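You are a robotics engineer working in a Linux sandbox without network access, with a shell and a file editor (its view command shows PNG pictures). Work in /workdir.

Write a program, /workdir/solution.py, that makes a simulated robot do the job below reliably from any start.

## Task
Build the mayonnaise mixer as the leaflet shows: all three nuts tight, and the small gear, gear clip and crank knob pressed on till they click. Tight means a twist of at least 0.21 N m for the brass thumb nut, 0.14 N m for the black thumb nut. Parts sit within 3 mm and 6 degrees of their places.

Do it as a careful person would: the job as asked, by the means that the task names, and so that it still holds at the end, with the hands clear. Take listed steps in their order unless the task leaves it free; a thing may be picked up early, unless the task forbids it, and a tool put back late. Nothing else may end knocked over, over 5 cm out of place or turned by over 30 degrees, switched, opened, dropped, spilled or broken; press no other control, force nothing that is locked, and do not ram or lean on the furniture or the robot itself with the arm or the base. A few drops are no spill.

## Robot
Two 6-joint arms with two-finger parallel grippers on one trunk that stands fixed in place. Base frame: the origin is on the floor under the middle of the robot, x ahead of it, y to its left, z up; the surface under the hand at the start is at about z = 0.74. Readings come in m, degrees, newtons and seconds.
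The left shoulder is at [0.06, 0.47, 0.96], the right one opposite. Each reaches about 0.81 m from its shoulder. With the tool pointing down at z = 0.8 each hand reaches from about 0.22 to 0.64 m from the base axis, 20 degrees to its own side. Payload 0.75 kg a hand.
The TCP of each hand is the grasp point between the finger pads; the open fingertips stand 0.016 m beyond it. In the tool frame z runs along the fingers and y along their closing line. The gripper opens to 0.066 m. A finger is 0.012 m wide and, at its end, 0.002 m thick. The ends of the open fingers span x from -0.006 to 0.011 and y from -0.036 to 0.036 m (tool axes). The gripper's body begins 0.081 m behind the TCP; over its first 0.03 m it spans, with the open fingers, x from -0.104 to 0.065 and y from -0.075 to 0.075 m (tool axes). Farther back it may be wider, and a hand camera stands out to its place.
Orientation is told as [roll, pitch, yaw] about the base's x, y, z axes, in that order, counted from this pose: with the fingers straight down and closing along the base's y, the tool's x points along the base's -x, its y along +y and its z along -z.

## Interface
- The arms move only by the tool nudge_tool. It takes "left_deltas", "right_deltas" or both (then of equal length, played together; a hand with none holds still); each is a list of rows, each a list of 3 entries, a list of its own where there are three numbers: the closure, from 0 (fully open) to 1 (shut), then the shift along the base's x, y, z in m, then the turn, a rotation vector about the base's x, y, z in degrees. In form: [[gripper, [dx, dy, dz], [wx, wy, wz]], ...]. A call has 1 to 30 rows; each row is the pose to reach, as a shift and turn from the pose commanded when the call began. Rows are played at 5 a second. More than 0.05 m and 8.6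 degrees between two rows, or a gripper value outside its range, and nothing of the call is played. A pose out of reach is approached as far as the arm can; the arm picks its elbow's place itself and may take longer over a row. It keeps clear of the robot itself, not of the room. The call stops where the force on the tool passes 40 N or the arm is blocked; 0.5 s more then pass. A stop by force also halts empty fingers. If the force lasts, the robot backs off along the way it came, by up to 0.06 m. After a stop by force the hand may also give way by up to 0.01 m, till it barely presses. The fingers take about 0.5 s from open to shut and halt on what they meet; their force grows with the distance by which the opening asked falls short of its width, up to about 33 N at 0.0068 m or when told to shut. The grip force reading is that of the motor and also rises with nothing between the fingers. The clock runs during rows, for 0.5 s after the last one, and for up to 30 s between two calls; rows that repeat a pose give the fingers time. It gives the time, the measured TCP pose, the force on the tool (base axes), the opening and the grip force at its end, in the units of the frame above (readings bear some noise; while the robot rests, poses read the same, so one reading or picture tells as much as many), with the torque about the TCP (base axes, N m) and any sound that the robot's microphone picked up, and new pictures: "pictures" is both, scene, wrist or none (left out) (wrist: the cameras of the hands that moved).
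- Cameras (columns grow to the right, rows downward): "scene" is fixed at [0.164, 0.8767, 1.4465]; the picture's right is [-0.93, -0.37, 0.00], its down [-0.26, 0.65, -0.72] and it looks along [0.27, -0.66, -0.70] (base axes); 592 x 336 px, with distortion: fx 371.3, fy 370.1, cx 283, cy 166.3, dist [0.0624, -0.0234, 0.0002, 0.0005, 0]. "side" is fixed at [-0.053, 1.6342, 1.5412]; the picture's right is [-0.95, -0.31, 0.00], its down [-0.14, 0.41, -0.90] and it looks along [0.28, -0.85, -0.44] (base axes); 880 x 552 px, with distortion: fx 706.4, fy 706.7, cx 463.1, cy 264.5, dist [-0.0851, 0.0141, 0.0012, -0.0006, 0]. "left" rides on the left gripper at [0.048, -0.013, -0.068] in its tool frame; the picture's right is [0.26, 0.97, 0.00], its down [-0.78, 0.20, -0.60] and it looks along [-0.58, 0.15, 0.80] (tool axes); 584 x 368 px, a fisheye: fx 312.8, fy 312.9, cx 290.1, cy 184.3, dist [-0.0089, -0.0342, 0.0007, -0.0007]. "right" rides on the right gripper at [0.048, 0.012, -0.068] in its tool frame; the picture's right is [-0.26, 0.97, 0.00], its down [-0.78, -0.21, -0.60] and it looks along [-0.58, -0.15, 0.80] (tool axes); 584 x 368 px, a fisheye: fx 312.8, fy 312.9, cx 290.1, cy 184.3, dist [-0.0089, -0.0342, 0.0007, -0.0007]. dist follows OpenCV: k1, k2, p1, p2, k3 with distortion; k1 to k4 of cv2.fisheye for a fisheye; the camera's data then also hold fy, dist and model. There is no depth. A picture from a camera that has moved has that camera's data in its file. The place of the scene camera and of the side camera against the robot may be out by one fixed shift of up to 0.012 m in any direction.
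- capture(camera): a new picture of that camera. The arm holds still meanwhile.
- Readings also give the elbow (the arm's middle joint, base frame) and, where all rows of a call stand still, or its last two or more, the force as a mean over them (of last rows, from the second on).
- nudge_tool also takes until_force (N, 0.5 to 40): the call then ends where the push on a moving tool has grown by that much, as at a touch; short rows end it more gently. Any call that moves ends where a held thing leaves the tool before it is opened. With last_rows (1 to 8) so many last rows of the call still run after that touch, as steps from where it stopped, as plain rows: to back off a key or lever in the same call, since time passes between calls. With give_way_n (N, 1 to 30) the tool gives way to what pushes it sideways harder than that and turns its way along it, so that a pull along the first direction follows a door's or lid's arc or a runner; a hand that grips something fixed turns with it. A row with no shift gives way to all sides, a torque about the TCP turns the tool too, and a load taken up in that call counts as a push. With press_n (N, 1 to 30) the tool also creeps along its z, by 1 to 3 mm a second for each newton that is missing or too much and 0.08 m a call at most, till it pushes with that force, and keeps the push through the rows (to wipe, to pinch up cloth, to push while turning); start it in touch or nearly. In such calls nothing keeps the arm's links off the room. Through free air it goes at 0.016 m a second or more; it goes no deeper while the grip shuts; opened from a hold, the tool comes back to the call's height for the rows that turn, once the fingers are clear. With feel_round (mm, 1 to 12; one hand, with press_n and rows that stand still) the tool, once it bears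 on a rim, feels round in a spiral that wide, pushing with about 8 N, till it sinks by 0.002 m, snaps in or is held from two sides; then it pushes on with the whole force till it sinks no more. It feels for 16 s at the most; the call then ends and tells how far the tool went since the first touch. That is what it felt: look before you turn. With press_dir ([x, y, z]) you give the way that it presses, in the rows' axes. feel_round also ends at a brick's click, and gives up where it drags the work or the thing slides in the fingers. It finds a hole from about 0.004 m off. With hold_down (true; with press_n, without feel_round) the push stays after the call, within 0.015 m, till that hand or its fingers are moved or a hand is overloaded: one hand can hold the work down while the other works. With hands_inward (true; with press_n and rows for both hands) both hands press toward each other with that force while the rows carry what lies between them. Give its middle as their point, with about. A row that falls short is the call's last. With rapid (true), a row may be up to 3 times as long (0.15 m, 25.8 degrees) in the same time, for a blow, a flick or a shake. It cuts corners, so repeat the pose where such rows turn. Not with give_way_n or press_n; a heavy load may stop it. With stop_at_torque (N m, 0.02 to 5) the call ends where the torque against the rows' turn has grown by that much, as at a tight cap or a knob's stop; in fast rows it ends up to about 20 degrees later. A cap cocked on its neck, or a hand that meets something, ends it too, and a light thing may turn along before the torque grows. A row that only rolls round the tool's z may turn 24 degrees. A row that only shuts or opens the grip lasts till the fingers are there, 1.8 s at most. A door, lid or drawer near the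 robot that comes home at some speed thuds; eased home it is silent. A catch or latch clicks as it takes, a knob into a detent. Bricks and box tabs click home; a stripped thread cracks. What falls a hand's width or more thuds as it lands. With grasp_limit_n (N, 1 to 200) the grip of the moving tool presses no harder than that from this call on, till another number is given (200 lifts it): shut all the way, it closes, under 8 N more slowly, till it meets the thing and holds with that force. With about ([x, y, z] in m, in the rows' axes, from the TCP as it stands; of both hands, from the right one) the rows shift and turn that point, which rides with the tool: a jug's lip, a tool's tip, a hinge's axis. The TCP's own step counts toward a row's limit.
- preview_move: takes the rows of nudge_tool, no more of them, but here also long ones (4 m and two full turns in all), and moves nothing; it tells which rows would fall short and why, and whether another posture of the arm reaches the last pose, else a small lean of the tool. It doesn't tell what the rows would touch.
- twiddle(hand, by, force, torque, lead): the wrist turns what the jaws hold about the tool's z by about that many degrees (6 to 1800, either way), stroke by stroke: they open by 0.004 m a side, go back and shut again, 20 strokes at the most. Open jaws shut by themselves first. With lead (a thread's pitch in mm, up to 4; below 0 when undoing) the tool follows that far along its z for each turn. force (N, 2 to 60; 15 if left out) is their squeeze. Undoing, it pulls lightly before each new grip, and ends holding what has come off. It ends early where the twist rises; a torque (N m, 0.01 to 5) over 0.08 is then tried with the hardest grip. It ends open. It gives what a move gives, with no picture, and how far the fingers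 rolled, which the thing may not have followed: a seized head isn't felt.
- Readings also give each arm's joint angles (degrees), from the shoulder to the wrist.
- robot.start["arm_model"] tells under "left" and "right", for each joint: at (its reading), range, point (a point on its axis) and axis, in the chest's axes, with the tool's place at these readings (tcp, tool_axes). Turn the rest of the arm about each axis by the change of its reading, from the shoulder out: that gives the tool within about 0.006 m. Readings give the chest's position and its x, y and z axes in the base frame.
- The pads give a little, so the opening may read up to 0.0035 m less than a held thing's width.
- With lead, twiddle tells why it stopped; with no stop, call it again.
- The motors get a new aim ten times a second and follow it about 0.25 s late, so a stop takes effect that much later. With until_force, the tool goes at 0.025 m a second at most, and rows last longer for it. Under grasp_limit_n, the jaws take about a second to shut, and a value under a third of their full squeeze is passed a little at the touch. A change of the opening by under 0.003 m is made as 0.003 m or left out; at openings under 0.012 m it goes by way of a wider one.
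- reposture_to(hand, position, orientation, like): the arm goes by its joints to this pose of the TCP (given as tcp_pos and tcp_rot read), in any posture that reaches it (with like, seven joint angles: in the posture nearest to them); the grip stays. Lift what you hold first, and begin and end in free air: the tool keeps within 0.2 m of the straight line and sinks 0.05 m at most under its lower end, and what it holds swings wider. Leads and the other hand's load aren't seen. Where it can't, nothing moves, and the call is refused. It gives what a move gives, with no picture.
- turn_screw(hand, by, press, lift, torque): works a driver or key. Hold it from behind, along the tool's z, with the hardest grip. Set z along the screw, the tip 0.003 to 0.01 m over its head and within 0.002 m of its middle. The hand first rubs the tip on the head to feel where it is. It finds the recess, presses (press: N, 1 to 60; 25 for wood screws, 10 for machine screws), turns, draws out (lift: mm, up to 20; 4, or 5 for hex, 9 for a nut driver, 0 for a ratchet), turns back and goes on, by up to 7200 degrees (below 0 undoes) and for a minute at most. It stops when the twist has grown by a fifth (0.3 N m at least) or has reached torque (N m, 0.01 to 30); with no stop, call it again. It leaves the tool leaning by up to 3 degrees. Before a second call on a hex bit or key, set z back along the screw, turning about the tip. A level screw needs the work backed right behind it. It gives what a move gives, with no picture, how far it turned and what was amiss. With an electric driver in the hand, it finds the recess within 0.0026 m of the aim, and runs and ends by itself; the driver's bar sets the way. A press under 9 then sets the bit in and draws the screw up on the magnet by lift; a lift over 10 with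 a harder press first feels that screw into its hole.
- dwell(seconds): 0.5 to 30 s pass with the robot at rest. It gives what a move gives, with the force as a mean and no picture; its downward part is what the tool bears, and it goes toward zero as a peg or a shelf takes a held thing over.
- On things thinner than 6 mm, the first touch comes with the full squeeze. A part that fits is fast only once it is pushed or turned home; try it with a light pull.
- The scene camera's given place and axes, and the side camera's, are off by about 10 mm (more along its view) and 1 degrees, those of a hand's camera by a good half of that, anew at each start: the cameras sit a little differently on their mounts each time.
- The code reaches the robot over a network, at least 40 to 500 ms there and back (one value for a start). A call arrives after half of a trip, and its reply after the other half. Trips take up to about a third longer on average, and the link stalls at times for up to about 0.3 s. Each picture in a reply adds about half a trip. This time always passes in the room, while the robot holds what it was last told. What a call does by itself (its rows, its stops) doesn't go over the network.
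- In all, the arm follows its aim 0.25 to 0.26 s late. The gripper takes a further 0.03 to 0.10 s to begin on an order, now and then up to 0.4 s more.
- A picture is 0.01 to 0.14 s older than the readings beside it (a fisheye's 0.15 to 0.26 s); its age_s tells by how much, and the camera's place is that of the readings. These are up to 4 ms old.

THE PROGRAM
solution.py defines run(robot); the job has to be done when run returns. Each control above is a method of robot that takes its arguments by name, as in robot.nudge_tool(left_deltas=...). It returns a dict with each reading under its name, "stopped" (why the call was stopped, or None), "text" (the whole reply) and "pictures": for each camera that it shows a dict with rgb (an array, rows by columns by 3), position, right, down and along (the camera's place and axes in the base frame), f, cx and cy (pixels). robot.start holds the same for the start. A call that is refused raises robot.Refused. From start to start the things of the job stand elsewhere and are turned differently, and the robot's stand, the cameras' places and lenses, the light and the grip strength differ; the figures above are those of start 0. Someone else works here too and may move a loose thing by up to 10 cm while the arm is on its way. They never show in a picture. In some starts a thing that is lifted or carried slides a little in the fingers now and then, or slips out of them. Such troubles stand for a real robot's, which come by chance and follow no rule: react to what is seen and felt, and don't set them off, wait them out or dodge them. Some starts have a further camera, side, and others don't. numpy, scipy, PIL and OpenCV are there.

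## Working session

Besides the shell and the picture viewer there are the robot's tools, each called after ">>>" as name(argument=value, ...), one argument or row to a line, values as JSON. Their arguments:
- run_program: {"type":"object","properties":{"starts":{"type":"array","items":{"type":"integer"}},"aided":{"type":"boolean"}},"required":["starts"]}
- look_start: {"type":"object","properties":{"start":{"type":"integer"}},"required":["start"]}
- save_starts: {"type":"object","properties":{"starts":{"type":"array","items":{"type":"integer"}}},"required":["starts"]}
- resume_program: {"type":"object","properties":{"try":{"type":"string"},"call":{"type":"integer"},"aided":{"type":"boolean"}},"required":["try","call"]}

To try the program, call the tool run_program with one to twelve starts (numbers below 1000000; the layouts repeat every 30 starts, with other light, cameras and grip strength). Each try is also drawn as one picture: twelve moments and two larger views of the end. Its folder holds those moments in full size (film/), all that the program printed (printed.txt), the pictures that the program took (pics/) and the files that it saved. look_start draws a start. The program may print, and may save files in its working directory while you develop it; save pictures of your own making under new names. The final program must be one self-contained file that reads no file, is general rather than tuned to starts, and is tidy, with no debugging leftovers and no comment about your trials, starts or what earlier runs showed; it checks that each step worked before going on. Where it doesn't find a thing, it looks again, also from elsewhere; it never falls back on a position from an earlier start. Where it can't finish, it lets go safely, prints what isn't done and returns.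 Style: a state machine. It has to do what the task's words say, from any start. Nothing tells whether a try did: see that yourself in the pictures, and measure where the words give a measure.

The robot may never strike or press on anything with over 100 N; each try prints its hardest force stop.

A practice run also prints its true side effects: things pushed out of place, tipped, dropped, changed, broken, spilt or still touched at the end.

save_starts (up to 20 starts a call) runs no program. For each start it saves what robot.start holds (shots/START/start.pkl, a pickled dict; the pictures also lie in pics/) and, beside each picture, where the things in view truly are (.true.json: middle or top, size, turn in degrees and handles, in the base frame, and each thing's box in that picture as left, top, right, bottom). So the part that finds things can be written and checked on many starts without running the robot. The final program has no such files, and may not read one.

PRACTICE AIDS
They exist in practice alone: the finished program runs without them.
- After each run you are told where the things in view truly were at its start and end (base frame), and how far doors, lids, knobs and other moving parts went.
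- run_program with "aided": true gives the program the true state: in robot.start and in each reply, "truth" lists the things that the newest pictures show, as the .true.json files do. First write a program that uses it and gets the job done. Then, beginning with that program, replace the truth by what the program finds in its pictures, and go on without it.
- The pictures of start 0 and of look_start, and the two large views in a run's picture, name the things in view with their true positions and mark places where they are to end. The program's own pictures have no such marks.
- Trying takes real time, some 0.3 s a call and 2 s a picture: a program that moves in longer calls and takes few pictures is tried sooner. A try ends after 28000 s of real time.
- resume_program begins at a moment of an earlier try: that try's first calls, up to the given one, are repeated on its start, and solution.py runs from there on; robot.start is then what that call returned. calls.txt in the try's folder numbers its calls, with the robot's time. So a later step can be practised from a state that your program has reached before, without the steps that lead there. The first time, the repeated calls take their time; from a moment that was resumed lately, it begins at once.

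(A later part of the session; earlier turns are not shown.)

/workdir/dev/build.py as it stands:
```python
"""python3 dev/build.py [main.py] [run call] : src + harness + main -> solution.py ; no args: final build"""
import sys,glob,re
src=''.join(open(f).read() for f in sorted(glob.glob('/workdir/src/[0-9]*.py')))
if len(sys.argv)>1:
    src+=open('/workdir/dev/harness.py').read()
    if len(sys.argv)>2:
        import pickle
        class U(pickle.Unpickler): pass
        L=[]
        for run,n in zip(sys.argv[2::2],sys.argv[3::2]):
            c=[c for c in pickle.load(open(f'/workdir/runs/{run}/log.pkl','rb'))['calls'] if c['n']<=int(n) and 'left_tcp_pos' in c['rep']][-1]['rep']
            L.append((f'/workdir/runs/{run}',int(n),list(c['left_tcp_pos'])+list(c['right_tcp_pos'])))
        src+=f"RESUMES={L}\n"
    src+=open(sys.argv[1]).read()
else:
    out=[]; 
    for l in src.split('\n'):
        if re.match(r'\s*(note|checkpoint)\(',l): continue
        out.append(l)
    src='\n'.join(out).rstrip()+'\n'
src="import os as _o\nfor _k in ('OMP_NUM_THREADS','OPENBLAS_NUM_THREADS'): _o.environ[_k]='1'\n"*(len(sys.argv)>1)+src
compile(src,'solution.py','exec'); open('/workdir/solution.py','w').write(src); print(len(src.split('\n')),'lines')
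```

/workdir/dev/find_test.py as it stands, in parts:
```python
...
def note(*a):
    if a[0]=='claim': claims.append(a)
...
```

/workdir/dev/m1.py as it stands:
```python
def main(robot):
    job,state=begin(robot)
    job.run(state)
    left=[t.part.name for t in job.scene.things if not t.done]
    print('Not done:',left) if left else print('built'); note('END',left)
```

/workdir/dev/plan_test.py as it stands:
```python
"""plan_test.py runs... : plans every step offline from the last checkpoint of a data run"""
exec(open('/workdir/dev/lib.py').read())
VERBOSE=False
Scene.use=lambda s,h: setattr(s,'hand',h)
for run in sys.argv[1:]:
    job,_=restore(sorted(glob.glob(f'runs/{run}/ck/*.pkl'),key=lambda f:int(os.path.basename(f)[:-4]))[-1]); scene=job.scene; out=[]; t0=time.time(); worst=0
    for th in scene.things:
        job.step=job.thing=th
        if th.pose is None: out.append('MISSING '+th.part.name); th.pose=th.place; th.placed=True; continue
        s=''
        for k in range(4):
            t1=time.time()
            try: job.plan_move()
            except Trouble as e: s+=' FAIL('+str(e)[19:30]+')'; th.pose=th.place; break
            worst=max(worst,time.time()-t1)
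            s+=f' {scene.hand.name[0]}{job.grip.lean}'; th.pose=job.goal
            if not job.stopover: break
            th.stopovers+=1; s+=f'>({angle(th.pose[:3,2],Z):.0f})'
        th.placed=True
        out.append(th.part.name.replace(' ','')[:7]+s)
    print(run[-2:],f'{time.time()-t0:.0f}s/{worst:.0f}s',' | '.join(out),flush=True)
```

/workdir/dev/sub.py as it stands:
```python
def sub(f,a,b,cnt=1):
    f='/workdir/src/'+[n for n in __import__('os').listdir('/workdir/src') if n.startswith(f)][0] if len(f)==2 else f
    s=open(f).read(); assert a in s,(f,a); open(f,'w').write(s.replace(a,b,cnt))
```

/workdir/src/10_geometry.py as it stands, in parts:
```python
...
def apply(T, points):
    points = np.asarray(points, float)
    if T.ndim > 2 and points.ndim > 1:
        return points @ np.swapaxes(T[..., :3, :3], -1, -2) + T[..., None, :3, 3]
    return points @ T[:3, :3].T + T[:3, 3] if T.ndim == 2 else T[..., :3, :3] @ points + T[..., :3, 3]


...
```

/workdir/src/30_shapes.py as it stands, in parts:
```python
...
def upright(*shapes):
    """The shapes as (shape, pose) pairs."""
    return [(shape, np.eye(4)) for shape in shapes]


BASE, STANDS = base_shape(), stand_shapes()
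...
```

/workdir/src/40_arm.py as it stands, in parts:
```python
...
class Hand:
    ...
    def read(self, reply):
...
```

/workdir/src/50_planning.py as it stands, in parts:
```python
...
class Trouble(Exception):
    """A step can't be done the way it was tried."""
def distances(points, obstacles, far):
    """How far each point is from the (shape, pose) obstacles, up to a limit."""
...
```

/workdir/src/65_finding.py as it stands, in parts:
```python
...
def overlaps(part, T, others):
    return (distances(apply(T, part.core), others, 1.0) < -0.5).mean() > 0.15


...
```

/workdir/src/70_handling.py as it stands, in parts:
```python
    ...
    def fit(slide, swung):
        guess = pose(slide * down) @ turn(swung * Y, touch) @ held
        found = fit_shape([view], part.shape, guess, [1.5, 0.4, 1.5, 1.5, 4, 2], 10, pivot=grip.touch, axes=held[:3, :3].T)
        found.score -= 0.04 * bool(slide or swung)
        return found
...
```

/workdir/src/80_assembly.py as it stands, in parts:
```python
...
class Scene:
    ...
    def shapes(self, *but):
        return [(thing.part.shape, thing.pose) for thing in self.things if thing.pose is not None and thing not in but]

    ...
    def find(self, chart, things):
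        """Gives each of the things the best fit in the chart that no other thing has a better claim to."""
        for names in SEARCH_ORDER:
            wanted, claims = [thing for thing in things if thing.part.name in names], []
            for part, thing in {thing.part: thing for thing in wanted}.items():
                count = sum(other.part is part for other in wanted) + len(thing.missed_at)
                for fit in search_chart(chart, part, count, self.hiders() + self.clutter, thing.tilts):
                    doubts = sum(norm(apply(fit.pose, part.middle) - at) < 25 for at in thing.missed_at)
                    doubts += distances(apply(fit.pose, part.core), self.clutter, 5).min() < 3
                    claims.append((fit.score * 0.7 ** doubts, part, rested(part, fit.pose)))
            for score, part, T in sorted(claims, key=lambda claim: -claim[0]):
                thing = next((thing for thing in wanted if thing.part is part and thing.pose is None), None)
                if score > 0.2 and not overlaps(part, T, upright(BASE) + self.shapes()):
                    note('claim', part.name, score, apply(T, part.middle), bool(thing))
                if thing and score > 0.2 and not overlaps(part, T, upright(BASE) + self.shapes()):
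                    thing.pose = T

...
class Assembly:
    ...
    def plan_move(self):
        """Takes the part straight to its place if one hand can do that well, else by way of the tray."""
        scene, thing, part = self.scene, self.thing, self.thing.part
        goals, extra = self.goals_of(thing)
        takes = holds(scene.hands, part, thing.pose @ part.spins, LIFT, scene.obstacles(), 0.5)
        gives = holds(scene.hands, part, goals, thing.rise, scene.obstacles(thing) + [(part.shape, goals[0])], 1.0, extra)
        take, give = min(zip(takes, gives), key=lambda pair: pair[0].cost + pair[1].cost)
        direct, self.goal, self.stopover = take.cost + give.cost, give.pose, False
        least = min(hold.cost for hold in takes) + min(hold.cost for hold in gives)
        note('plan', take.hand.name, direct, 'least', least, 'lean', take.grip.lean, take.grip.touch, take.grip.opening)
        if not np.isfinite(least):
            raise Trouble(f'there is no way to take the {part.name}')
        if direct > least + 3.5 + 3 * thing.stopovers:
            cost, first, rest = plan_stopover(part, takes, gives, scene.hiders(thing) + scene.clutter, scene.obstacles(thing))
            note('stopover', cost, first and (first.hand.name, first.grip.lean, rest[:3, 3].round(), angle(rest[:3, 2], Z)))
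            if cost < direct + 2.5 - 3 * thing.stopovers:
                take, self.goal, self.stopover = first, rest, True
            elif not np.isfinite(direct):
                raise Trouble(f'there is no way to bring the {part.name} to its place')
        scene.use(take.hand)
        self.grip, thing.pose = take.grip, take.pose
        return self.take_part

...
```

View /workdir/v/a.png

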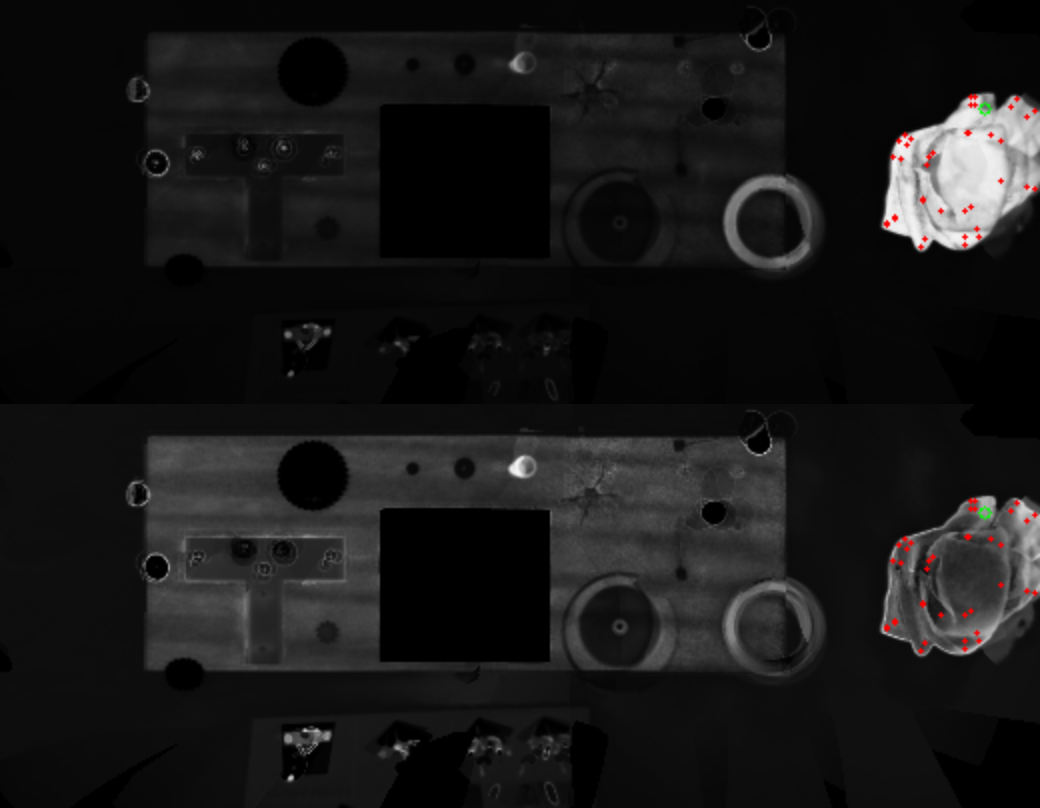

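```bash
cd /workdir && export OMP_NUM_THREADS=1 OPENBLAS_NUM_THREADS=1 && cat > /tmp/e.py <<'EOF'
exec(open('/workdir/dev/sub.py').read())
sub('80',"""                    doubts += distances(apply(fit.pose, part.core), self.clutter, 5).min() < 3
""","""                    doubts += 2 * overlaps(part, fit.pose, self.clutter)
""")
sub('80',"""                if score > 0.2 and not overlaps(part, T, upright(BASE) + self.shapes()):
                    note('claim', part.name, score, apply(T, part.middle), bool(thing))
""","""                note('claim', part.name, score, apply(T, part.middle), bool(thing)) if score > 0.2 and not overlaps(part, T, upright(BASE) + self.shapes()) else 0
""")
sub('80',"""        if not np.isfinite(least):
            raise Trouble(f'there is no way to take the {part.name}')
""","""        if not np.isfinite(min(hold.cost for hold in takes)):
            raise Trouble(f'there is no way to take the {part.name}')
        if not np.isfinite(least):
            raise Trouble(f'there is no way to reach the place of the {part.name}')
""")
EOF
python3 /tmp/e.py; sed -i "s/str(e)\[19:30\]/str(e)[19:24]/" dev/plan_test.py; sed -i "s/    job,_=restore(sorted(glob.glob(f'runs\/{run}\/ck\/\*.pkl'),key=lambda f:int(os.path.basename(f)\[:-4\]))\[-1\]); scene=job.scene;/    job=restore(f'runs\/{run}\/job.pkl'); scene=job.scene;/" dev/plan_test.py; python3 dev/find_test.py 020_start45;  python3 dev/plan_test.py 019_start36 019_start37 020_start3{8,9} 020_start4{0..8} | grep -o '^..\|[a-z]* FAIL([a-z ]*)\|MISSING [a-z]*' | tr '\n' ' '
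```

```text
45 34s weak: knob 0.43 | false: knob 0.37[-67 650] | knob off 11 tilt 0/0
36 37 brassnu FAIL(take ) blacknu FAIL(take ) 38 blacknu FAIL(take ) 39 needle FAIL(take ) 40 blacknu FAIL(take ) 41 42 blacknu FAIL(take ) knob FAIL(take ) 43 blacknu FAIL(take ) 44 blacknu FAIL(take ) 45 46 lemondr FAIL(take ) needle FAIL(take ) MISSING needle 47 48 brassnu FAIL(take ) 
```

```bash
cd /workdir && export OMP_NUM_THREADS=1 OPENBLAS_NUM_THREADS=1 && sed -i "s/    job=restore(f'runs\/{run}\/job.pkl'); scene=job.scene;/    job,_=restore(sorted(glob.glob(f'runs\/{run}\/ck\/*.pkl'),key=lambda f:int(os.path.basename(f)[:-4]))[-1]); scene=job.scene;/" dev/plan_test.py;  sed -i "s/s+=' FAIL('+str(e)\[19:24\]+')'/s+=' FAIL('+str(e)[19:24]+str(th.middle.astype(int))+f'{angle(th.pose[:3,2],Z):.0f})'/" dev/plan_test.py; python3 dev/plan_test.py 019_start36 019_start37 020_start3{8,9} 020_start4{0..8} | grep -o '^..\|[a-z]* FAIL([^)]*)\|MISSING [a-z]*' | tr '\n' ' '
```

```text
36 37 blacknu FAIL(take [-108  -39    0]7) knob FAIL(take [-108   73   10]85) needle FAIL(take [ 170 -205   -2]110) 38 needle FAIL(take [ 223 -110   -2]105) 39 needle FAIL(take [ 175 -196   -3]103) 40 needle FAIL(take [ 171 -124   -2]106) 41 MISSING beater needle FAIL(take [ 206 -256   -2]112) 42 knob FAIL(take [-15 138  10]86) needle FAIL(take [ 188 -147   -2]111) 43 needle FAIL(take [ 197 -220   -2]105) 44 needle FAIL(take [187 -79  -3]102) 45 knob FAIL(take [-67 650  -6]90) 46 MISSING beater needle FAIL(take [ 184 -280   -3]103) 47 48 
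```

```bash
cd /workdir && python3 dev/build.py dev/m1.py
```

```text
2147 lines
```

>>> run_program(
  starts=[49,52,53,55,56,57],
  aided=true,
)

```text
start 49: the program ran to its end; ended at 2485 s after 997 calls; force stops 0; side effects: none; picture: runs/021_start49/film.png
truly, at the start (base frame, m): mixer jar middle [0.525, 0.138, 0.789], turned -90.0 degrees; beater middle [0.324, 0.109, 0.808], turned 4.0 degrees; splash collar middle [0.531, 0.365, 0.756], turned 122.0 degrees; gear deck middle [0.505, -0.302, 0.785], turned -90.0 degrees; middle gear middle [0.575, -0.493, 0.745], turned -27.0 degrees; large gear middle [0.366, -0.248, 0.763], turned -93.0 degrees; oil dripper middle [0.587, 0.227, 0.778], turned -141.0 degrees; drip needle middle [0.324, 0.349, 0.754], turned -32.0 degrees; lemon dripper middle [0.37, 0.273, 0.767], turned -168.0 degrees; drip needle middle [0.31, 0.226, 0.758], turned 168.0 degrees; brass thumb nut middle [0.353, -0.327, 0.759], turned -125.0 degrees; brass thumb nut middle [0.317, -0.45, 0.759], turned -75.0 degrees; small gear middle [0.62, -0.245, 0.75], turned -3.0 degrees; gear clip middle [0.367, -0.127, 0.759], turned 110.0 degrees; black thumb nut middle [0.34, -0.052, 0.759], turned -90.0 degrees; crank knob middle [0.341, 0.044, 0.762], turned 70.0 degrees
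truly, at the end (base frame, m): mixer jar middle [0.463, -0.061, 0.807], turned -154.0 degrees; beater middle [0.463, -0.06, 0.831], turned -41.0 degrees; splash collar middle [0.463, -0.06, 0.845], turned 12.0 degrees; gear deck middle [0.497, -0.063, 0.881], turned -95.0 degrees; middle gear middle [0.495, -0.062, 0.875], turned 37.0 degrees; large gear middle [0.556, -0.067, 0.881], turned -95.0 degrees; oil dripper middle [0.588, 0.226, 0.778], turned -141.0 degrees; drip needle middle [0.325, 0.35, 0.753], turned -28.0 degrees; lemon dripper middle [0.372, 0.272, 0.767], turned -168.0 degrees; drip needle middle [0.31, 0.225, 0.758], turned 168.0 degrees; brass thumb nut middle [0.455, 0.026, 0.877], turned 146.0 degrees; brass thumb nut middle [0.441, -0.143, 0.877], turned -47.0 degrees; small gear middle [0.463, -0.06, 0.881], turned 21.0 degrees; gear clip middle [0.496, -0.063, 0.888], turned 180.0 degrees; black thumb nut middle [0.556, -0.068, 0.9], turned -49.0 degrees; crank knob middle [0.546, -0.038, 0.906], turned 113.0 degrees
Setback: the brass nut does not get tight.
Setback: the fingers missed the black nut.
Setback: the black nut does not get tight.
Setback: the black nut does not get tight.
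Setback: the black nut does not get tight.
Setback: the black nut does not get tight.
Setback: the black nut does not get tight.
Setback: the knob is not in its place.
Setback: the knob is not in its place.
Setback: the knob is not where it was.
Setback: the knob is not where it was.
Setback: the knob is not where it was.
Setback: the knob is not where it was.
Setback: the knob is not where it was.
Setback: the knob is not before the fingers.
Setback: the knob is not where it was.
Setback: the knob is not where it was.
Not done: ['knob', 'oil dripper', 'lemon dripper', 'needle', 'needle']

start 52: the program ran to its end; ended at 1349 s after 501 calls; force stops 0; side effects: none; picture: runs/021_start52/film.png
truly, at the start (base frame, m): mixer jar middle [0.558, 0.109, 0.789], turned -27.0 degrees; beater middle [0.385, 0.078, 0.808], turned -90.0 degrees; splash collar middle [0.524, 0.328, 0.754], turned -61.0 degrees; gear deck middle [0.505, -0.352, 0.785], turned -90.0 degrees; middle gear middle [0.55, -0.475, 0.757], turned 67.0 degrees; large gear middle [0.349, -0.292, 0.763], turned -90.0 degrees; oil dripper middle [0.409, 0.327, 0.766], turned 78.0 degrees; drip needle middle [0.356, 0.232, 0.758], turned 122.0 degrees; lemon dripper middle [0.42, 0.148, 0.778], turned -34.0 degrees; drip needle middle [0.304, 0.147, 0.757], turned 144.0 degrees; brass thumb nut middle [0.281, -0.398, 0.754], turned -88.0 degrees; brass thumb nut middle [0.356, -0.51, 0.753], turned 63.0 degrees; small gear middle [0.545, -0.274, 0.762], turned -90.0 degrees; gear clip middle [0.34, -0.167, 0.759], turned -90.0 degrees; black thumb nut middle [0.337, -0.087, 0.759], turned -88.0 degrees; crank knob middle [0.334, -0.015, 0.763], turned 124.0 degrees
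truly, at the end (base frame, m): mixer jar middle [0.464, -0.101, 0.807], turned -88.0 degrees; beater middle [0.464, -0.101, 0.831], turned -94.0 degrees; splash collar middle [0.464, -0.101, 0.845], turned 150.0 degrees; gear deck middle [0.498, -0.101, 0.881], turned -90.0 degrees; middle gear middle [0.497, -0.102, 0.875], turned 32.0 degrees; large gear middle [0.557, -0.1, 0.881], turned -90.0 degrees; oil dripper middle [0.409, 0.327, 0.766], turned 78.0 degrees; drip needle middle [0.356, 0.232, 0.758], turned 122.0 degrees; lemon dripper middle [0.42, 0.148, 0.778], turned -34.0 degrees; drip needle middle [0.303, 0.147, 0.757], turned 144.0 degrees; brass thumb nut middle [0.449, -0.017, 0.877], turned -8.0 degrees; brass thumb nut middle [0.449, -0.187, 0.877], turned -162.0 degrees; small gear middle [0.464, -0.101, 0.881], turned -42.0 degrees; gear clip middle [0.497, -0.101, 0.888], turned -15.0 degrees; black thumb nut middle [0.337, -0.087, 0.759], turned -88.0 degrees; crank knob middle [0.335, -0.011, 0.762], turned 87.0 degrees
Setback: the small gear is not in its place.
Setback: the large gear is not in its place.
Setback: the large gear is not in its place.
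Setback: the large gear is not where it was.
Setback: the large gear is not to be seen.
Setback: the large gear is not to be seen.
Setback: the large gear is not to be seen.
Setback: the large gear is not to be seen.
Setback: the large gear is not to be seen.
Setback: the large gear is not to be seen.
Setback: the large gear is not to be seen.
Not done: ['large gear', 'black nut', 'knob', 'oil dripper', 'lemon dripper', 'needle', 'needle']

start 53: the program ran to its end; ended at 1402 s after 546 calls; force stops 0; side effects: none; picture: runs/021_start53/film.png
truly, at the start (base frame, m): mixer jar middle [0.555, 0.083, 0.789], turned 178.0 degrees; beater middle [0.385, 0.078, 0.808], turned -90.0 degrees; splash collar middle [0.521, 0.316, 0.756], turned 132.0 degrees; gear deck middle [0.504, -0.352, 0.785], turned -90.0 degrees; middle gear middle [0.621, -0.517, 0.745], turned -54.0 degrees; large gear middle [0.349, -0.292, 0.763], turned -90.0 degrees; oil dripper middle [0.323, 0.335, 0.766], turned 21.0 degrees; drip needle middle [0.37, 0.243, 0.758], turned 59.0 degrees; lemon dripper middle [0.381, 0.152, 0.778], turned 31.0 degrees; drip needle middle [0.339, 0.271, 0.758], turned -79.0 degrees; brass thumb nut middle [0.366, -0.511, 0.753], turned -66.0 degrees; brass thumb nut middle [0.305, -0.432, 0.759], turned 33.0 degrees; small gear middle [0.616, -0.162, 0.75], turned 84.0 degrees; gear clip middle [0.34, -0.167, 0.759], turned -90.0 degrees; black thumb nut middle [0.34, -0.102, 0.759], turned -90.0 degrees; crank knob middle [0.34, -0.037, 0.781], turned -90.0 degrees
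truly, at the end (base frame, m): mixer jar middle [0.463, -0.1, 0.807], turned 133.0 degrees; beater middle [0.463, -0.101, 0.831], turned -95.0 degrees; splash collar middle [0.462, -0.1, 0.845], turned 13.0 degrees; gear deck middle [0.498, -0.101, 0.881], turned -90.0 degrees; middle gear middle [0.496, -0.101, 0.875], turned -32.0 degrees; large gear middle [0.349, -0.292, 0.763], turned -90.0 degrees; oil dripper middle [0.323, 0.335, 0.766], turned 21.0 degrees; drip needle middle [0.37, 0.243, 0.758], turned 59.0 degrees; lemon dripper middle [0.381, 0.152, 0.778], turned 31.0 degrees; drip needle middle [0.34, 0.272, 0.758], turned -79.0 degrees; brass thumb nut middle [0.449, -0.186, 0.877], turned 32.0 degrees; brass thumb nut middle [0.448, -0.016, 0.877], turned -134.0 degrees; small gear middle [0.463, -0.101, 0.881], turned 65.0 degrees; gear clip middle [0.496, -0.101, 0.887], turned 1.0 degrees; black thumb nut middle [0.34, -0.102, 0.759], turned -90.0 degrees; crank knob middle [0.34, -0.037, 0.781], turned -90.0 degrees
Setback: the brass nut does not get tight.
Setback: the clip is not in its place.
Setback: the clip did not click.
Setback: the clip did not click.
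Setback: the clip is not in its place.
Setback: the clip is not where it was.
Setback: the clip is not to be seen.
Setback: the clip is not where it was.
Setback: the clip is not where it was.
Setback: the clip is not to be seen.
Setback: the clip is not before the fingers.
Not done: ['clip', 'large gear', 'black nut', 'knob', 'oil dripper', 'lemon dripper', 'needle', 'needle']

start 55: the program ran to its end; ended at 2427 s after 1125 calls; force stops 0; side effects: none; picture: runs/021_start55/film.png
truly, at the start (base frame, m): mixer jar middle [0.561, 0.187, 0.789], turned 93.0 degrees; beater middle [0.322, 0.163, 0.808], turned -95.0 degrees; splash collar middle [0.562, 0.335, 0.759], turned 95.0 degrees; gear deck middle [0.505, -0.252, 0.785], turned -90.0 degrees; middle gear middle [0.52, -0.188, 0.757], turned 38.0 degrees; large gear middle [0.349, -0.192, 0.763], turned -90.0 degrees; oil dripper middle [0.396, 0.243, 0.778], turned -144.0 degrees; drip needle middle [0.325, 0.401, 0.753], turned -59.0 degrees; lemon dripper middle [0.406, 0.385, 0.778], turned 1.0 degrees; drip needle middle [0.385, 0.415, 0.746], turned 99.0 degrees; brass thumb nut middle [0.296, -0.294, 0.759], turned 104.0 degrees; brass thumb nut middle [0.44, -0.388, 0.759], turned -58.0 degrees; small gear middle [0.606, -0.384, 0.756], turned 175.0 degrees; gear clip middle [0.34, -0.067, 0.759], turned -90.0 degrees; black thumb nut middle [0.34, -0.002, 0.759], turned -90.0 degrees; crank knob middle [0.34, 0.063, 0.781], turned -90.0 degrees
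truly, at the end (base frame, m): mixer jar middle [0.467, -0.003, 0.807], turned 62.0 degrees; beater middle [0.467, -0.003, 0.831], turned 167.0 degrees; splash collar middle [0.467, -0.003, 0.845], turned 5.0 degrees; gear deck middle [0.501, -0.002, 0.881], turned -90.0 degrees; middle gear middle [0.5, -0.003, 0.875], turned -30.0 degrees; large gear middle [0.56, -0.002, 0.881], turned 163.0 degrees; oil dripper middle [0.398, 0.243, 0.778], turned -144.0 degrees; drip needle middle [0.328, 0.401, 0.753], turned -60.0 degrees; lemon dripper middle [0.408, 0.385, 0.778], turned 1.0 degrees; drip needle middle [0.385, 0.415, 0.746], turned 99.0 degrees; brass thumb nut middle [0.452, 0.083, 0.877], turned 16.0 degrees; brass thumb nut middle [0.451, -0.087, 0.877], turned -40.0 degrees; small gear middle [0.467, -0.003, 0.881], turned 173.0 degrees; gear clip middle [0.5, -0.002, 0.888], turned -90.0 degrees; black thumb nut middle [0.561, -0.003, 0.9], turned -45.0 degrees; crank knob middle [0.342, 0.063, 0.781], turned -90.0 degrees
Setback: the beater is not where it was.
Setback: the beater is not to be seen.
Setback: the beater is not to be seen.
Setback: the brass nut is not in its place.
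Setback: the black nut does not get tight.
Setback: the black nut does not get tight.
Setback: the black nut does not get tight.
Setback: the black nut does not get tight.
Setback: the black nut does not get tight.
Setback: the black nut does not get tight.
Setback: the black nut does not get tight.
Setback: the black nut does not get tight.
Setback: the black nut does not get tight.
Setback: the black nut does not get tight.
Not done: ['black nut', 'knob', 'oil dripper', 'lemon dripper', 'needle', 'needle']

start 56: the program ran to its end; ended at 1933 s after 759 calls; force stops 1, the hardest at 40 N; side effects: none; picture: runs/021_start56/film.png
truly, at the start (base frame, m): mixer jar middle [0.525, 0.138, 0.789], turned -90.0 degrees; beater middle [0.314, 0.148, 0.808], turned -1.0 degrees; splash collar middle [0.548, 0.371, 0.755], turned 154.0 degrees; gear deck middle [0.505, -0.302, 0.785], turned -90.0 degrees; middle gear middle [0.613, -0.359, 0.751], turned 31.0 degrees; large gear middle [0.319, -0.251, 0.763], turned 179.0 degrees; oil dripper middle [0.53, 0.242, 0.778], turned -67.0 degrees; drip needle middle [0.293, 0.328, 0.754], turned -48.0 degrees; lemon dripper middle [0.466, 0.241, 0.778], turned -134.0 degrees; drip needle middle [0.384, 0.365, 0.746], turned -68.0 degrees; brass thumb nut middle [0.322, -0.39, 0.759], turned -47.0 degrees; brass thumb nut middle [0.393, -0.285, 0.759], turned 98.0 degrees; small gear middle [0.624, -0.299, 0.75], turned -11.0 degrees; gear clip middle [0.365, -0.127, 0.759], turned 0.0 degrees; black thumb nut middle [0.344, -0.075, 0.759], turned 92.0 degrees; crank knob middle [0.34, 0.013, 0.781], turned -90.0 degrees
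truly, at the end (base frame, m): mixer jar middle [0.466, -0.053, 0.807], turned -150.0 degrees; beater middle [0.465, -0.053, 0.831], turned -33.0 degrees; splash collar middle [0.466, -0.055, 0.845], turned 50.0 degrees; gear deck middle [0.5, -0.053, 0.881], turned -90.0 degrees; middle gear middle [0.499, -0.053, 0.875], turned 32.0 degrees; large gear middle [0.559, -0.052, 0.881], turned -93.0 degrees; oil dripper middle [0.53, 0.242, 0.778], turned -67.0 degrees; drip needle middle [0.29, 0.329, 0.752], turned -34.0 degrees; lemon dripper middle [0.466, 0.241, 0.778], turned -134.0 degrees; drip needle middle [0.384, 0.365, 0.746], turned -68.0 degrees; brass thumb nut middle [0.45, -0.138, 0.877], turned -66.0 degrees; brass thumb nut middle [0.45, 0.032, 0.877], turned -168.0 degrees; small gear middle [0.465, -0.052, 0.881], turned 29.0 degrees; gear clip middle [0.499, -0.053, 0.888], turned 60.0 degrees; black thumb nut middle [0.559, -0.053, 0.9], turned 150.0 degrees; crank knob middle [0.531, -0.051, 0.906], turned -78.0 degrees
Setback: the brass nut does not get tight.
Setback: the knob did not click.
Setback: the knob is not in its place.
Setback: the knob did not click.
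Setback: the knob did not click.
Setback: the knob did not click.
Setback: the knob did not click.
Setback: the knob did not click.
Setback: the knob is not in its place.
Setback: the knob is not where it was.
Setback: the knob is not where it was.
Not done: ['knob', 'oil dripper', 'lemon dripper', 'needle', 'needle']

start 57: the program ran to its end; ended at 1943 s after 732 calls; force stops 0; side effects: none; picture: runs/021_start57/film.png
truly, at the start (base frame, m): mixer jar middle [0.509, 0.154, 0.789], turned -39.0 degrees; beater middle [0.335, 0.128, 0.808], turned -90.0 degrees; splash collar middle [0.475, 0.356, 0.757], turned -8.0 degrees; gear deck middle [0.455, -0.302, 0.785], turned -90.0 degrees; middle gear middle [0.496, -0.254, 0.757], turned -79.0 degrees; large gear middle [0.271, -0.319, 0.763], turned -96.0 degrees; oil dripper middle [0.298, 0.325, 0.778], turned 172.0 degrees; drip needle middle [0.444, 0.25, 0.758], turned 176.0 degrees; lemon dripper middle [0.386, 0.277, 0.766], turned -24.0 degrees; drip needle middle [0.231, 0.372, 0.77], turned 31.0 degrees; brass thumb nut middle [0.336, -0.447, 0.759], turned -1.0 degrees; brass thumb nut middle [0.407, -0.46, 0.754], turned -27.0 degrees; small gear middle [0.576, -0.315, 0.75], turned -123.0 degrees; gear clip middle [0.306, -0.137, 0.759], turned -106.0 degrees; black thumb nut middle [0.29, -0.052, 0.759], turned -90.0 degrees; crank knob middle [0.29, 0.013, 0.781], turned -90.0 degrees
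truly, at the end (base frame, m): mixer jar middle [0.415, -0.051, 0.807], turned -104.0 degrees; beater middle [0.416, -0.051, 0.831], turned -158.0 degrees; splash collar middle [0.414, -0.05, 0.845], turned -91.0 degrees; gear deck middle [0.45, -0.052, 0.881], turned -90.0 degrees; middle gear middle [0.449, -0.052, 0.875], turned -86.0 degrees; large gear middle [0.509, -0.051, 0.881], turned -90.0 degrees; oil dripper middle [0.298, 0.325, 0.778], turned 172.0 degrees; drip needle middle [0.445, 0.25, 0.758], turned 176.0 degrees; lemon dripper middle [0.386, 0.277, 0.766], turned -24.0 degrees; drip needle middle [0.231, 0.372, 0.77], turned 31.0 degrees; brass thumb nut middle [0.4, 0.034, 0.877], turned -102.0 degrees; brass thumb nut middle [0.4, -0.136, 0.877], turned 66.0 degrees; small gear middle [0.416, -0.051, 0.881], turned -73.0 degrees; gear clip middle [0.449, -0.052, 0.888], turned -31.0 degrees; black thumb nut middle [0.509, -0.052, 0.9], turned -45.0 degrees; crank knob middle [0.5, -0.078, 0.906], turned -83.0 degrees
Setback: the left arm did not get through (stopped in row 20 (left hand): the held thing left the tool; the commanded pose is now the measured one).
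Setback: the collar is not to be seen.
Setback: the collar is not to be seen.
Setback: the brass nut does not get tight.
Setback: the brass nut is not in its place.
Setback: the knob did not click.
Setback: the knob is not in its place.
Setback: the knob is not in its place.
Setback: the knob is not where it was.
Setback: the knob is not where it was.
Setback: the knob is not to be seen.
Setback: the knob is not where it was.
Setback: the knob is not where it was.
Setback: the knob is not where it was.
Setback: the knob is not where it was.
Not done: ['knob', 'oil dripper', 'lemon dripper', 'needle', 'needle']
```

```bash
cd /workdir
awk '/STATE turn_nut/{c++} c>=1' runs/021_start56/log.txt | sed 's/ cpu[0-9]*//' | head -90 | cut -c1-170
```

```text
[154 454s] STATE turn_nut brass nut
[154 454s] strokes left -20 155
[156 463s] nut 0.64 [ 0.03 -0.21  0.81  0.15  1.01 -0.  ]
[161 476s] stroke 154.46 204.46 [ 0.8   0.22 -2.93] [-0.12, -0.26, 0.13] 28.6 None 
[165 488s] stroke 154.51 358.97 [1.06 0.25 0.3 ] [-0.14, -0.38, 0.09] 28.3 None 
[169 499s] stroke 154.81 513.78 [ 0.43 -0.63 -0.09] [-0.11, -0.39, 0.13] 28.5 None 
[173 510s] stroke 153.9 667.68 [1.02 0.62 0.69] [0.09, 0.02, 0.19] 28.6 None 
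[177 521s] stroke 154.55 822.23 [ 0.08 -0.94  0.89] [-0.05, -0.14, 0.11] 29.0 None 
[181 534s] stroke 154.56 976.79 [ 0.07 -0.85  0.76] [-0.01, -0.1, 0.15] 29.1 None 
[185 545s] stroke 154.83 1131.62 [ 0.39 -0.55 -0.22] [-0.17, -0.15, 0.11] 29.0 None 
[189 556s] stroke 154.22 1285.84 [ 0.82  0.02 -0.17] [-0.01, -0.25, 0.12] 28.5 None 
[193 568s] stroke 154.34 1440.17 [ 0.51 -0.09  0.23] [-0.09, -0.08, 0.15] 28.3 None 
[197 579s] stroke 154.85 1595.03 [ 0.41 -0.08  0.9 ] [-0.01, -0.17, 0.14] 28.6 None 
[201 590s] stroke 154.74 1749.76 [ 0.79 -0.06  0.24] [-0.09, -0.16, 0.16] 29.0 None 
[205 602s] stroke 154.87 1904.63 [ 0.34 -0.11  0.19] [-0.04, -0.23, 0.1] 29.1 None 
[209 614s] stroke 154.44 2059.07 [ 0.62  0.02 -0.4 ] [0.05, 0.05, 0.19] 29.1 None 
[215 628s] stroke 154.4 2213.47 [0.73 0.11 0.7 ] [-0.33, -0.22, 0.05] 28.3 stopped in row 2 
[221 638s] stroke 4.01 2217.49 [-0.29 -0.66 -0.23] [-0.21, 0.02, -0.43] 28.5 stopped in row 3 
[223 641s] STATE check_part brass nut
[225 647s] tray 0.73 259 [ 1.76 -0.54 -0.12  0.02 -0.04 -0.09]
[225 647s] CHECK brass nut 0.68 368 [-1.96  0.02 -2.87] 0.75 TRUE [-15  85 125] z [118 133] tilt 0
[225 647s] STATE choose_part brass nut
[225 647s] STATE look_at_part brass nut
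[228 659s] spot brass nut 0.61 366 [ 0.66 -1.86 -0.04] 1.3 -0.23
[228 659s] STATE plan_move brass nut
[228 659s] plan right 2.22 least 2.18 lean 0 [ 0.   0.  10.5] 43.4
[228 659s] STATE take_part brass nut
[229 663s] last look 0.51 178 [ 0.2   0.36 -1.53  1.17 -1.13 -0.01]
[232 668s] gripped 29.0 29.4 [ 0.91 -1.38  0.25 -0.04  0.36 -0.32] 33.4
[233 670s] in hand 0.34 156 29.0 [ 0.37  0.2  -1.81  1.59  1.95  0.02]
[233 670s] STATE carry_part brass nut
[235 675s] in hand 0.45 156 29.0 [-0.05 -0.02 -0.35  1.43 -0.35 -0.07]
[235 675s] parent 0.82 21 [-0.01 -0.83  0.14 -0.03  0.07 -0.05]
[235 675s] STATE fit_part brass nut
[236 677s] aimed [ 0.48 -0.35 13.77 -1.28 -0.16 -0.28]
[237 679s] entering 0 -3.58 [0.56 0.81]
[237 679s] STATE start_nut brass nut
[237 679s] first stroke -165 330 135.0 7.52
[241 687s] STATE check_part brass nut
[243 693s] tray 0.66 202 [ 0.13 -0.24 -0.12  0.01  0.05 -0.11]
[243 693s] CHECK brass nut 0.69 368 [-1.14 -0.04  6.03] 0.55 TRUE [-15 -85 132] z [125 140] tilt 0
[243 693s] STATE turn_nut brass nut
[243 693s] strokes right 0 335
[245 705s] nut 0.59 [-0.52 -0.66 -0.29 -0.28  0.42 -0.  ]
[249 724s] stroke 334.88 469.88 [-0.24 -0.85 -2.24] [0.09, 0.22, 0.11] 29.0 None 
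[255 746s] stroke 334.19 804.07 [0.74 0.02 0.15] [-0.17, 0.12, 0.14] 28.3 None 
[261 768s] stroke 334.68 1138.75 [-0.22 -1.21 -0.06] [0.0, -0.07, 0.14] 28.3 None 
[266 788s] stroke 334.42 1473.17 [ 0.34 -0.36 -0.32] [-0.01, -0.08, 0.11] 28.3 None 
[271 809s] stroke 333.94 1807.11 [ 0.08 -0.65 -0.87] [0.02, -0.16, 0.14] 28.5 None 
[277 828s] stroke 334.55 2141.66 [-0.24 -1.03  0.25] [-0.04, -0.07, 0.13] 28.5 None 
[281 840s] stroke 51.49 2193.15 [ 2.21 -0.22 -0.77] [0.02, -0.12, -0.12] 28.3 stopped in row 8 
[286 849s] stroke 49.25 2242.4 [0.11 0.58 1.58] [0.06, -0.01, 0.43] 28.5 None 
[291 858s] stroke 25.53 2267.93 [4.95 0.86 0.58] [-0.12, -0.04, -0.21] 28.3 stopped in row 6 
[296 867s] stroke 49.92 2317.85 [ 8.48 -2.32 -0.39] [-0.02, 0.02, 0.08] 27.8 None 
[302 878s] stroke 101.56 2419.41 [ 11.39 -19.22  -1.64] [0.0, -0.03, -0.03] 0.0 stopped in row 1 
[307 887s] stroke 19.31 2438.72 [-1.21  0.67  1.65] [-0.02, -0.03, -0.38] 28.5 stopped in row 5 
[312 896s] stroke 48.9 2487.62 [-1.78  2.01  0.84] [-0.03, 0.02, 0.42] 28.5 None 
[316 902s] stroke 21.47 2509.09 [-0.68  0.74  0.08] [-0.09, 0.05, -0.3] 28.6 stopped in row 5 
[322 912s] stroke 49.34 2558.43 [-0.68  1.37  0.93] [0.08, 0.01, 0.37] 28.3 None 
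[328 925s] stroke 89.99 2648.42 [-10.65  21.55  -0.49] [-0.06, 0.07, -0.03] 0.0 stopped in row 1 
[333 935s] stroke 55.59 2704.01 [-1.47  1.43  1.01] [0.06, -0.02, -0.22] 28.8 stopped in row 9 
[336 940s] SETBACK the brass nut does not get tight
[336 940s] STATE recover brass nut
[336 940s] STATE choose_part brass nut
[336 940s] STATE check_part brass nut
[338 945s] tray 0.63 207 [-0.05 -0.07 -0.55 -0.04  0.2   0.  ]
[338 945s] CHECK brass nut 0.72 365 [-0.89 -0.48 -1.87] 0.38 TRUE [-15 -85 125] z [118 133] tilt 0
[338 945s] STATE turn_nut brass nut
[338 945s] strokes right 0 335
[339 948s] nut 0.65 [-0.38 -0.18  1.02 -0.44  0.34 -0.  ]
[342 958s] stroke 98.57 2802.59 [-0.85  3.66 -2.56] [-0.08, 0.09, 0.34] 29.3 None 
[346 965s] stroke 24.26 2826.84 [ 1.02  0.28 -0.28] [-0.04, 0.08, -0.18] 28.6 stopped in row 5 
[352 974s] stroke 24.16 2851.0 [2.03 0.66 1.81] [0.06, -0.11, -0.22] 28.3 stopped in row 5 
[354 977s] STATE check_part brass nut
[356 982s] tray 0.64 268 [-2.25 -0.47 -2.09  0.02 -0.46  0.54]
[356 982s] CHECK brass nut 0.73 364 [ 0.05  0.15 -1.61] 0.63 TRUE [-15 -85 125] z [118 133] tilt 0
[356 982s] STATE choose_part brass nut
[356 982s] STATE look_at_part small gear
[358 995s] spot small gear 0.76 429 [-2.98 -1.16 -0.5 ] 0.38 0.8
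[358 995s] spot middle gear 0.79 196 [-1.48 -0.2   1.17] 17.32 1.39
[358 995s] STATE plan_move small gear
[358 995s] plan right 2.82 least 2.82 lean -20 [ 0.   0.  17.5] 32.8
[358 995s] STATE take_part small gear
[359 1000s] last look 0.75 213 [ 0.7   0.06  1.32  0.13 -1.16  0.07]
[362 1005s] gripped 15.8 16.8 [-1.97  0.54 -0.48 -0.1  -0.49  0.12] 32.3
[363 1007s] in hand 0.47 136 15.8 [-1.7   0.7   0.23  2.59  3.6  -1.81]
[363 1007s] STATE carry_part small gear
[366 1017s] in hand 0.54 130 15.8 [ 0.49 -0.61 -0.15 -2.44 -4.71  1.45]
[366 1017s] parent 0.83 341 [ 0.77  1.14  0.58  0.2  -0.17 -0.27]
[366 1017s] STATE fit_part small gear
```

```bash
cd /workdir && for s in 49 52 53 55 56 57; do echo "== $s"; grep -h 'stroke\|STATE turn_nut\|SETBACK' runs/021_start$s/log.txt | sed 's/ cpu[0-9]*//' | python3 -c "
import sys,re
out='';k=0
for l in sys.stdin:
    l=l.strip()
    if 'first stroke' in l: print(out); out='NUT'; k=0
    elif 'strokes' in l: out+=' <'+l.split('strokes ')[1]+'>'
    elif '] stroke ' in l:
        m=re.search(r'stroke (\S+) (\S+) \[(.*?)\] \[(.*?)\] (\S+) (.*)',l); tz=m[4].split(',')[2].strip(); off=max(abs(float(a)) for a in m[3].split()[:2])
        if float(m[2])>1900 or 'stop' in m[6]:
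            k+=1
            if k<12: out+=f' {float(m[2]):.0f}:{tz}'+('S' if 'stop' in m[6] else '')+(f'(off{off:.0f})' if off>3 else '')+('OUT' if float(m[5])<20 else '')
print(out)
"; done; python3 - <<'EOF'
import pickle
L=pickle.load(open('/workdir/runs/021_start56/log.pkl','rb'))['calls']
for c in L:
    if c['n'] in (280,285): print(c['n'],{k:v for k,v in c['kw'].items() if 'deltas' not in k},len(list(c['kw'].values())[0]),c['rep']['text'][:700],'\n')
EOF
```

```text
== 49

NUT <left -20 155> 2054:0.14 2208:0.27 2307:0.2 2407:0.04 2463:-0.01S(off13)OUT 2506:-0.09S(off10)
NUT <right 10 335> 2178:0.11 2267:-0.26S 2317:0.23(off6) 2408:-0.15S(off3) 2458:0.19(off6) 2549:-0.08S(off3) 2599:0.16 2700:0.2(off10) 2800:0.14(off11) <right 10 335> 2900:0.29 2935:-0.11S
NUT <right -36 100> 1939:0.11 2039:0.08 2139:0.06 2235:-0.2S 2285:0.13 2377:-0.23S(off7) 2428:0.18(off8) <right -36 110> 2528:0.11(off5) 2627:0.25 2727:0.27 2827:0.29 <right -36 110> <right -36 110> <right -36 115> <right -36 110> <right -36 110>
== 52

NUT <right -28 135> 1903:0.11 2038:0.15 2172:0.14S 2221:0.45 2240:-0.3S 2271:-0.11S(off6)
NUT <right 10 335> 2181:0.13 2206:-0.34S 2233:-0.14S
== 53

NUT <right -28 150> 1962:0.14 2112:0.14 2261:0.28 2360:0.41 2426:-0.11S 2475:0.3 2480:-0.15S 2530:0.29 2534:-0.32S 2584:0.27 2650:-0.07S <right -28 150>
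NUT <right 10 335> 2168:0.1 2202:-0.31S 2209:-0.1S
== 55

NUT <left 0 330> 2012:0.12 2193:-0.12S 2243:0.19(off6) 2248:-0.14S 2297:0.23 2302:-0.14S 2352:0.37(off11) 2452:0.29(off14)OUT 2489:-0.17S(off5) 2495:-0.18S
NUT <right 0 330> 2102:0.14 2192:-0.14S(off4) 2242:0.25(off7) 2273:-0.08S 2305:-0.17S(off4)
NUT <right -44 75> 1911:0.1 1986:0.1 2061:0.07 2136:0.1 2210:0.32 2285:0.22 2309:0.0S 2358:0.23 2433:0.06 2508:0.18 2530:-0.05S <right -44 75> <right -44 75> <right -44 75> <right -44 75> <right -44 75> <right -44 75> <right -44 75> <right -44 75> <right -44 75>
== 56

NUT <left -20 155> 1905:0.1 2059:0.19 2213:0.05S 2217:-0.43S
NUT <right 0 335> 2142:0.13 2193:-0.12S 2242:0.43 2268:-0.21S(off5) 2318:0.08(off8) 2419:-0.03S(off19)OUT 2439:-0.38S 2488:0.42 2509:-0.3S 2558:0.37 2648:-0.03S(off22)OUT <right 0 335>
NUT <right -36 90> 1935:0.09 2025:0.14(off4) 2115:0.18 2204:0.17 2294:0.16(off3) 2332:-0.31S 2351:-0.19S
== 57

NUT <left 0 330> 1978:0.14 2179:-0.22S 2228:0.25 2251:-0.21S 2300:0.2 2385:-0.11S 2434:0.37(off7) 2458:-0.2S 2507:0.32(off7) 2532:-0.14S 2581:0.18 <left 0 330>
NUT <right 10 335> 2167:0.27 2182:-0.34S 2231:0.31 2249:-0.18S 2299:0.29(off9) 2315:-0.2S 2366:0.11(off9) 2384:-0.08S 2401:-0.2S
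NUT <right -28 130> 2005:0.11 2135:0.1 2186:-0.17S 2205:-0.31S
280 {'grasp_limit_n': 26} 1 t: 836.3
left_tcp_pos: [0.2649, 0.4211, 1.1501]
left_tcp_rot: [2.7, -15.0, -14.5]
left_contact_force: [0.5, 0.6, -0.1]
left_mean force: [-0.09, -0.1, -0.24]
left_torque: [0.02, -0.01, 0.01]
left_opening: 0.0433
left_grasp_force: 0.2
left_joint angles: [16.5, -34.9, 0.0, 104.9, -3.2, 95.1, 1.5]
left_elbow: [-0.058, 0.505, 1.24]
right_tcp_pos: [0.452, -0.1382, 0.8871]
right_tcp_rot: [3.8, 0.0, -149.7]
right_contact_force: [3.4, 3.6, -0.6]
right_mean force: [3.29, 3.5, -0.89]
right_torque: [-0.16, -0.05, -0.12]
right_opening: 0.0288
right_grasp_force: 23.9
right_joint angles: [41.7, 36.5, 0.0, 68.8, -3.9, 75.4, -167.6]
right_elbow: [0.229, -0.3191, 1.166]
right joints allow a turn about the too 

285 {'grasp_limit_n': 26} 1 t: 845.5
left_tcp_pos: [0.2649, 0.4211, 1.1501]
left_tcp_rot: [2.7, -15.0, -14.5]
left_contact_force: [0.5, 0.4, -0.3]
left_mean force: [0.29, 0.04, -0.18]
left_torque: [0.02, -0.01, 0.02]
left_opening: 0.0433
left_grasp_force: 0.1
left_joint angles: [16.5, -34.9, 0.0, 104.9, -3.2, 95.1, 1.5]
left_elbow: [-0.058, 0.505, 1.24]
right_tcp_pos: [0.4514, -0.1383, 0.8903]
right_tcp_rot: [4.6, 0.2, -149.6]
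right_contact_force: [-1.8, -1.6, -2.1]
right_mean force: [0.15, 1.22, -2.52]
right_torque: [-0.05, -0.21, 0.08]
right_opening: 0.029
right_grasp_force: 24.3
right_joint angles: [42.0, 36.3, 0.0, 68.7, -4.7, 75.8, -167.2]
right_elbow: [0.2268, -0.3192, 1.1673]
right joints allow a turn about the  
```

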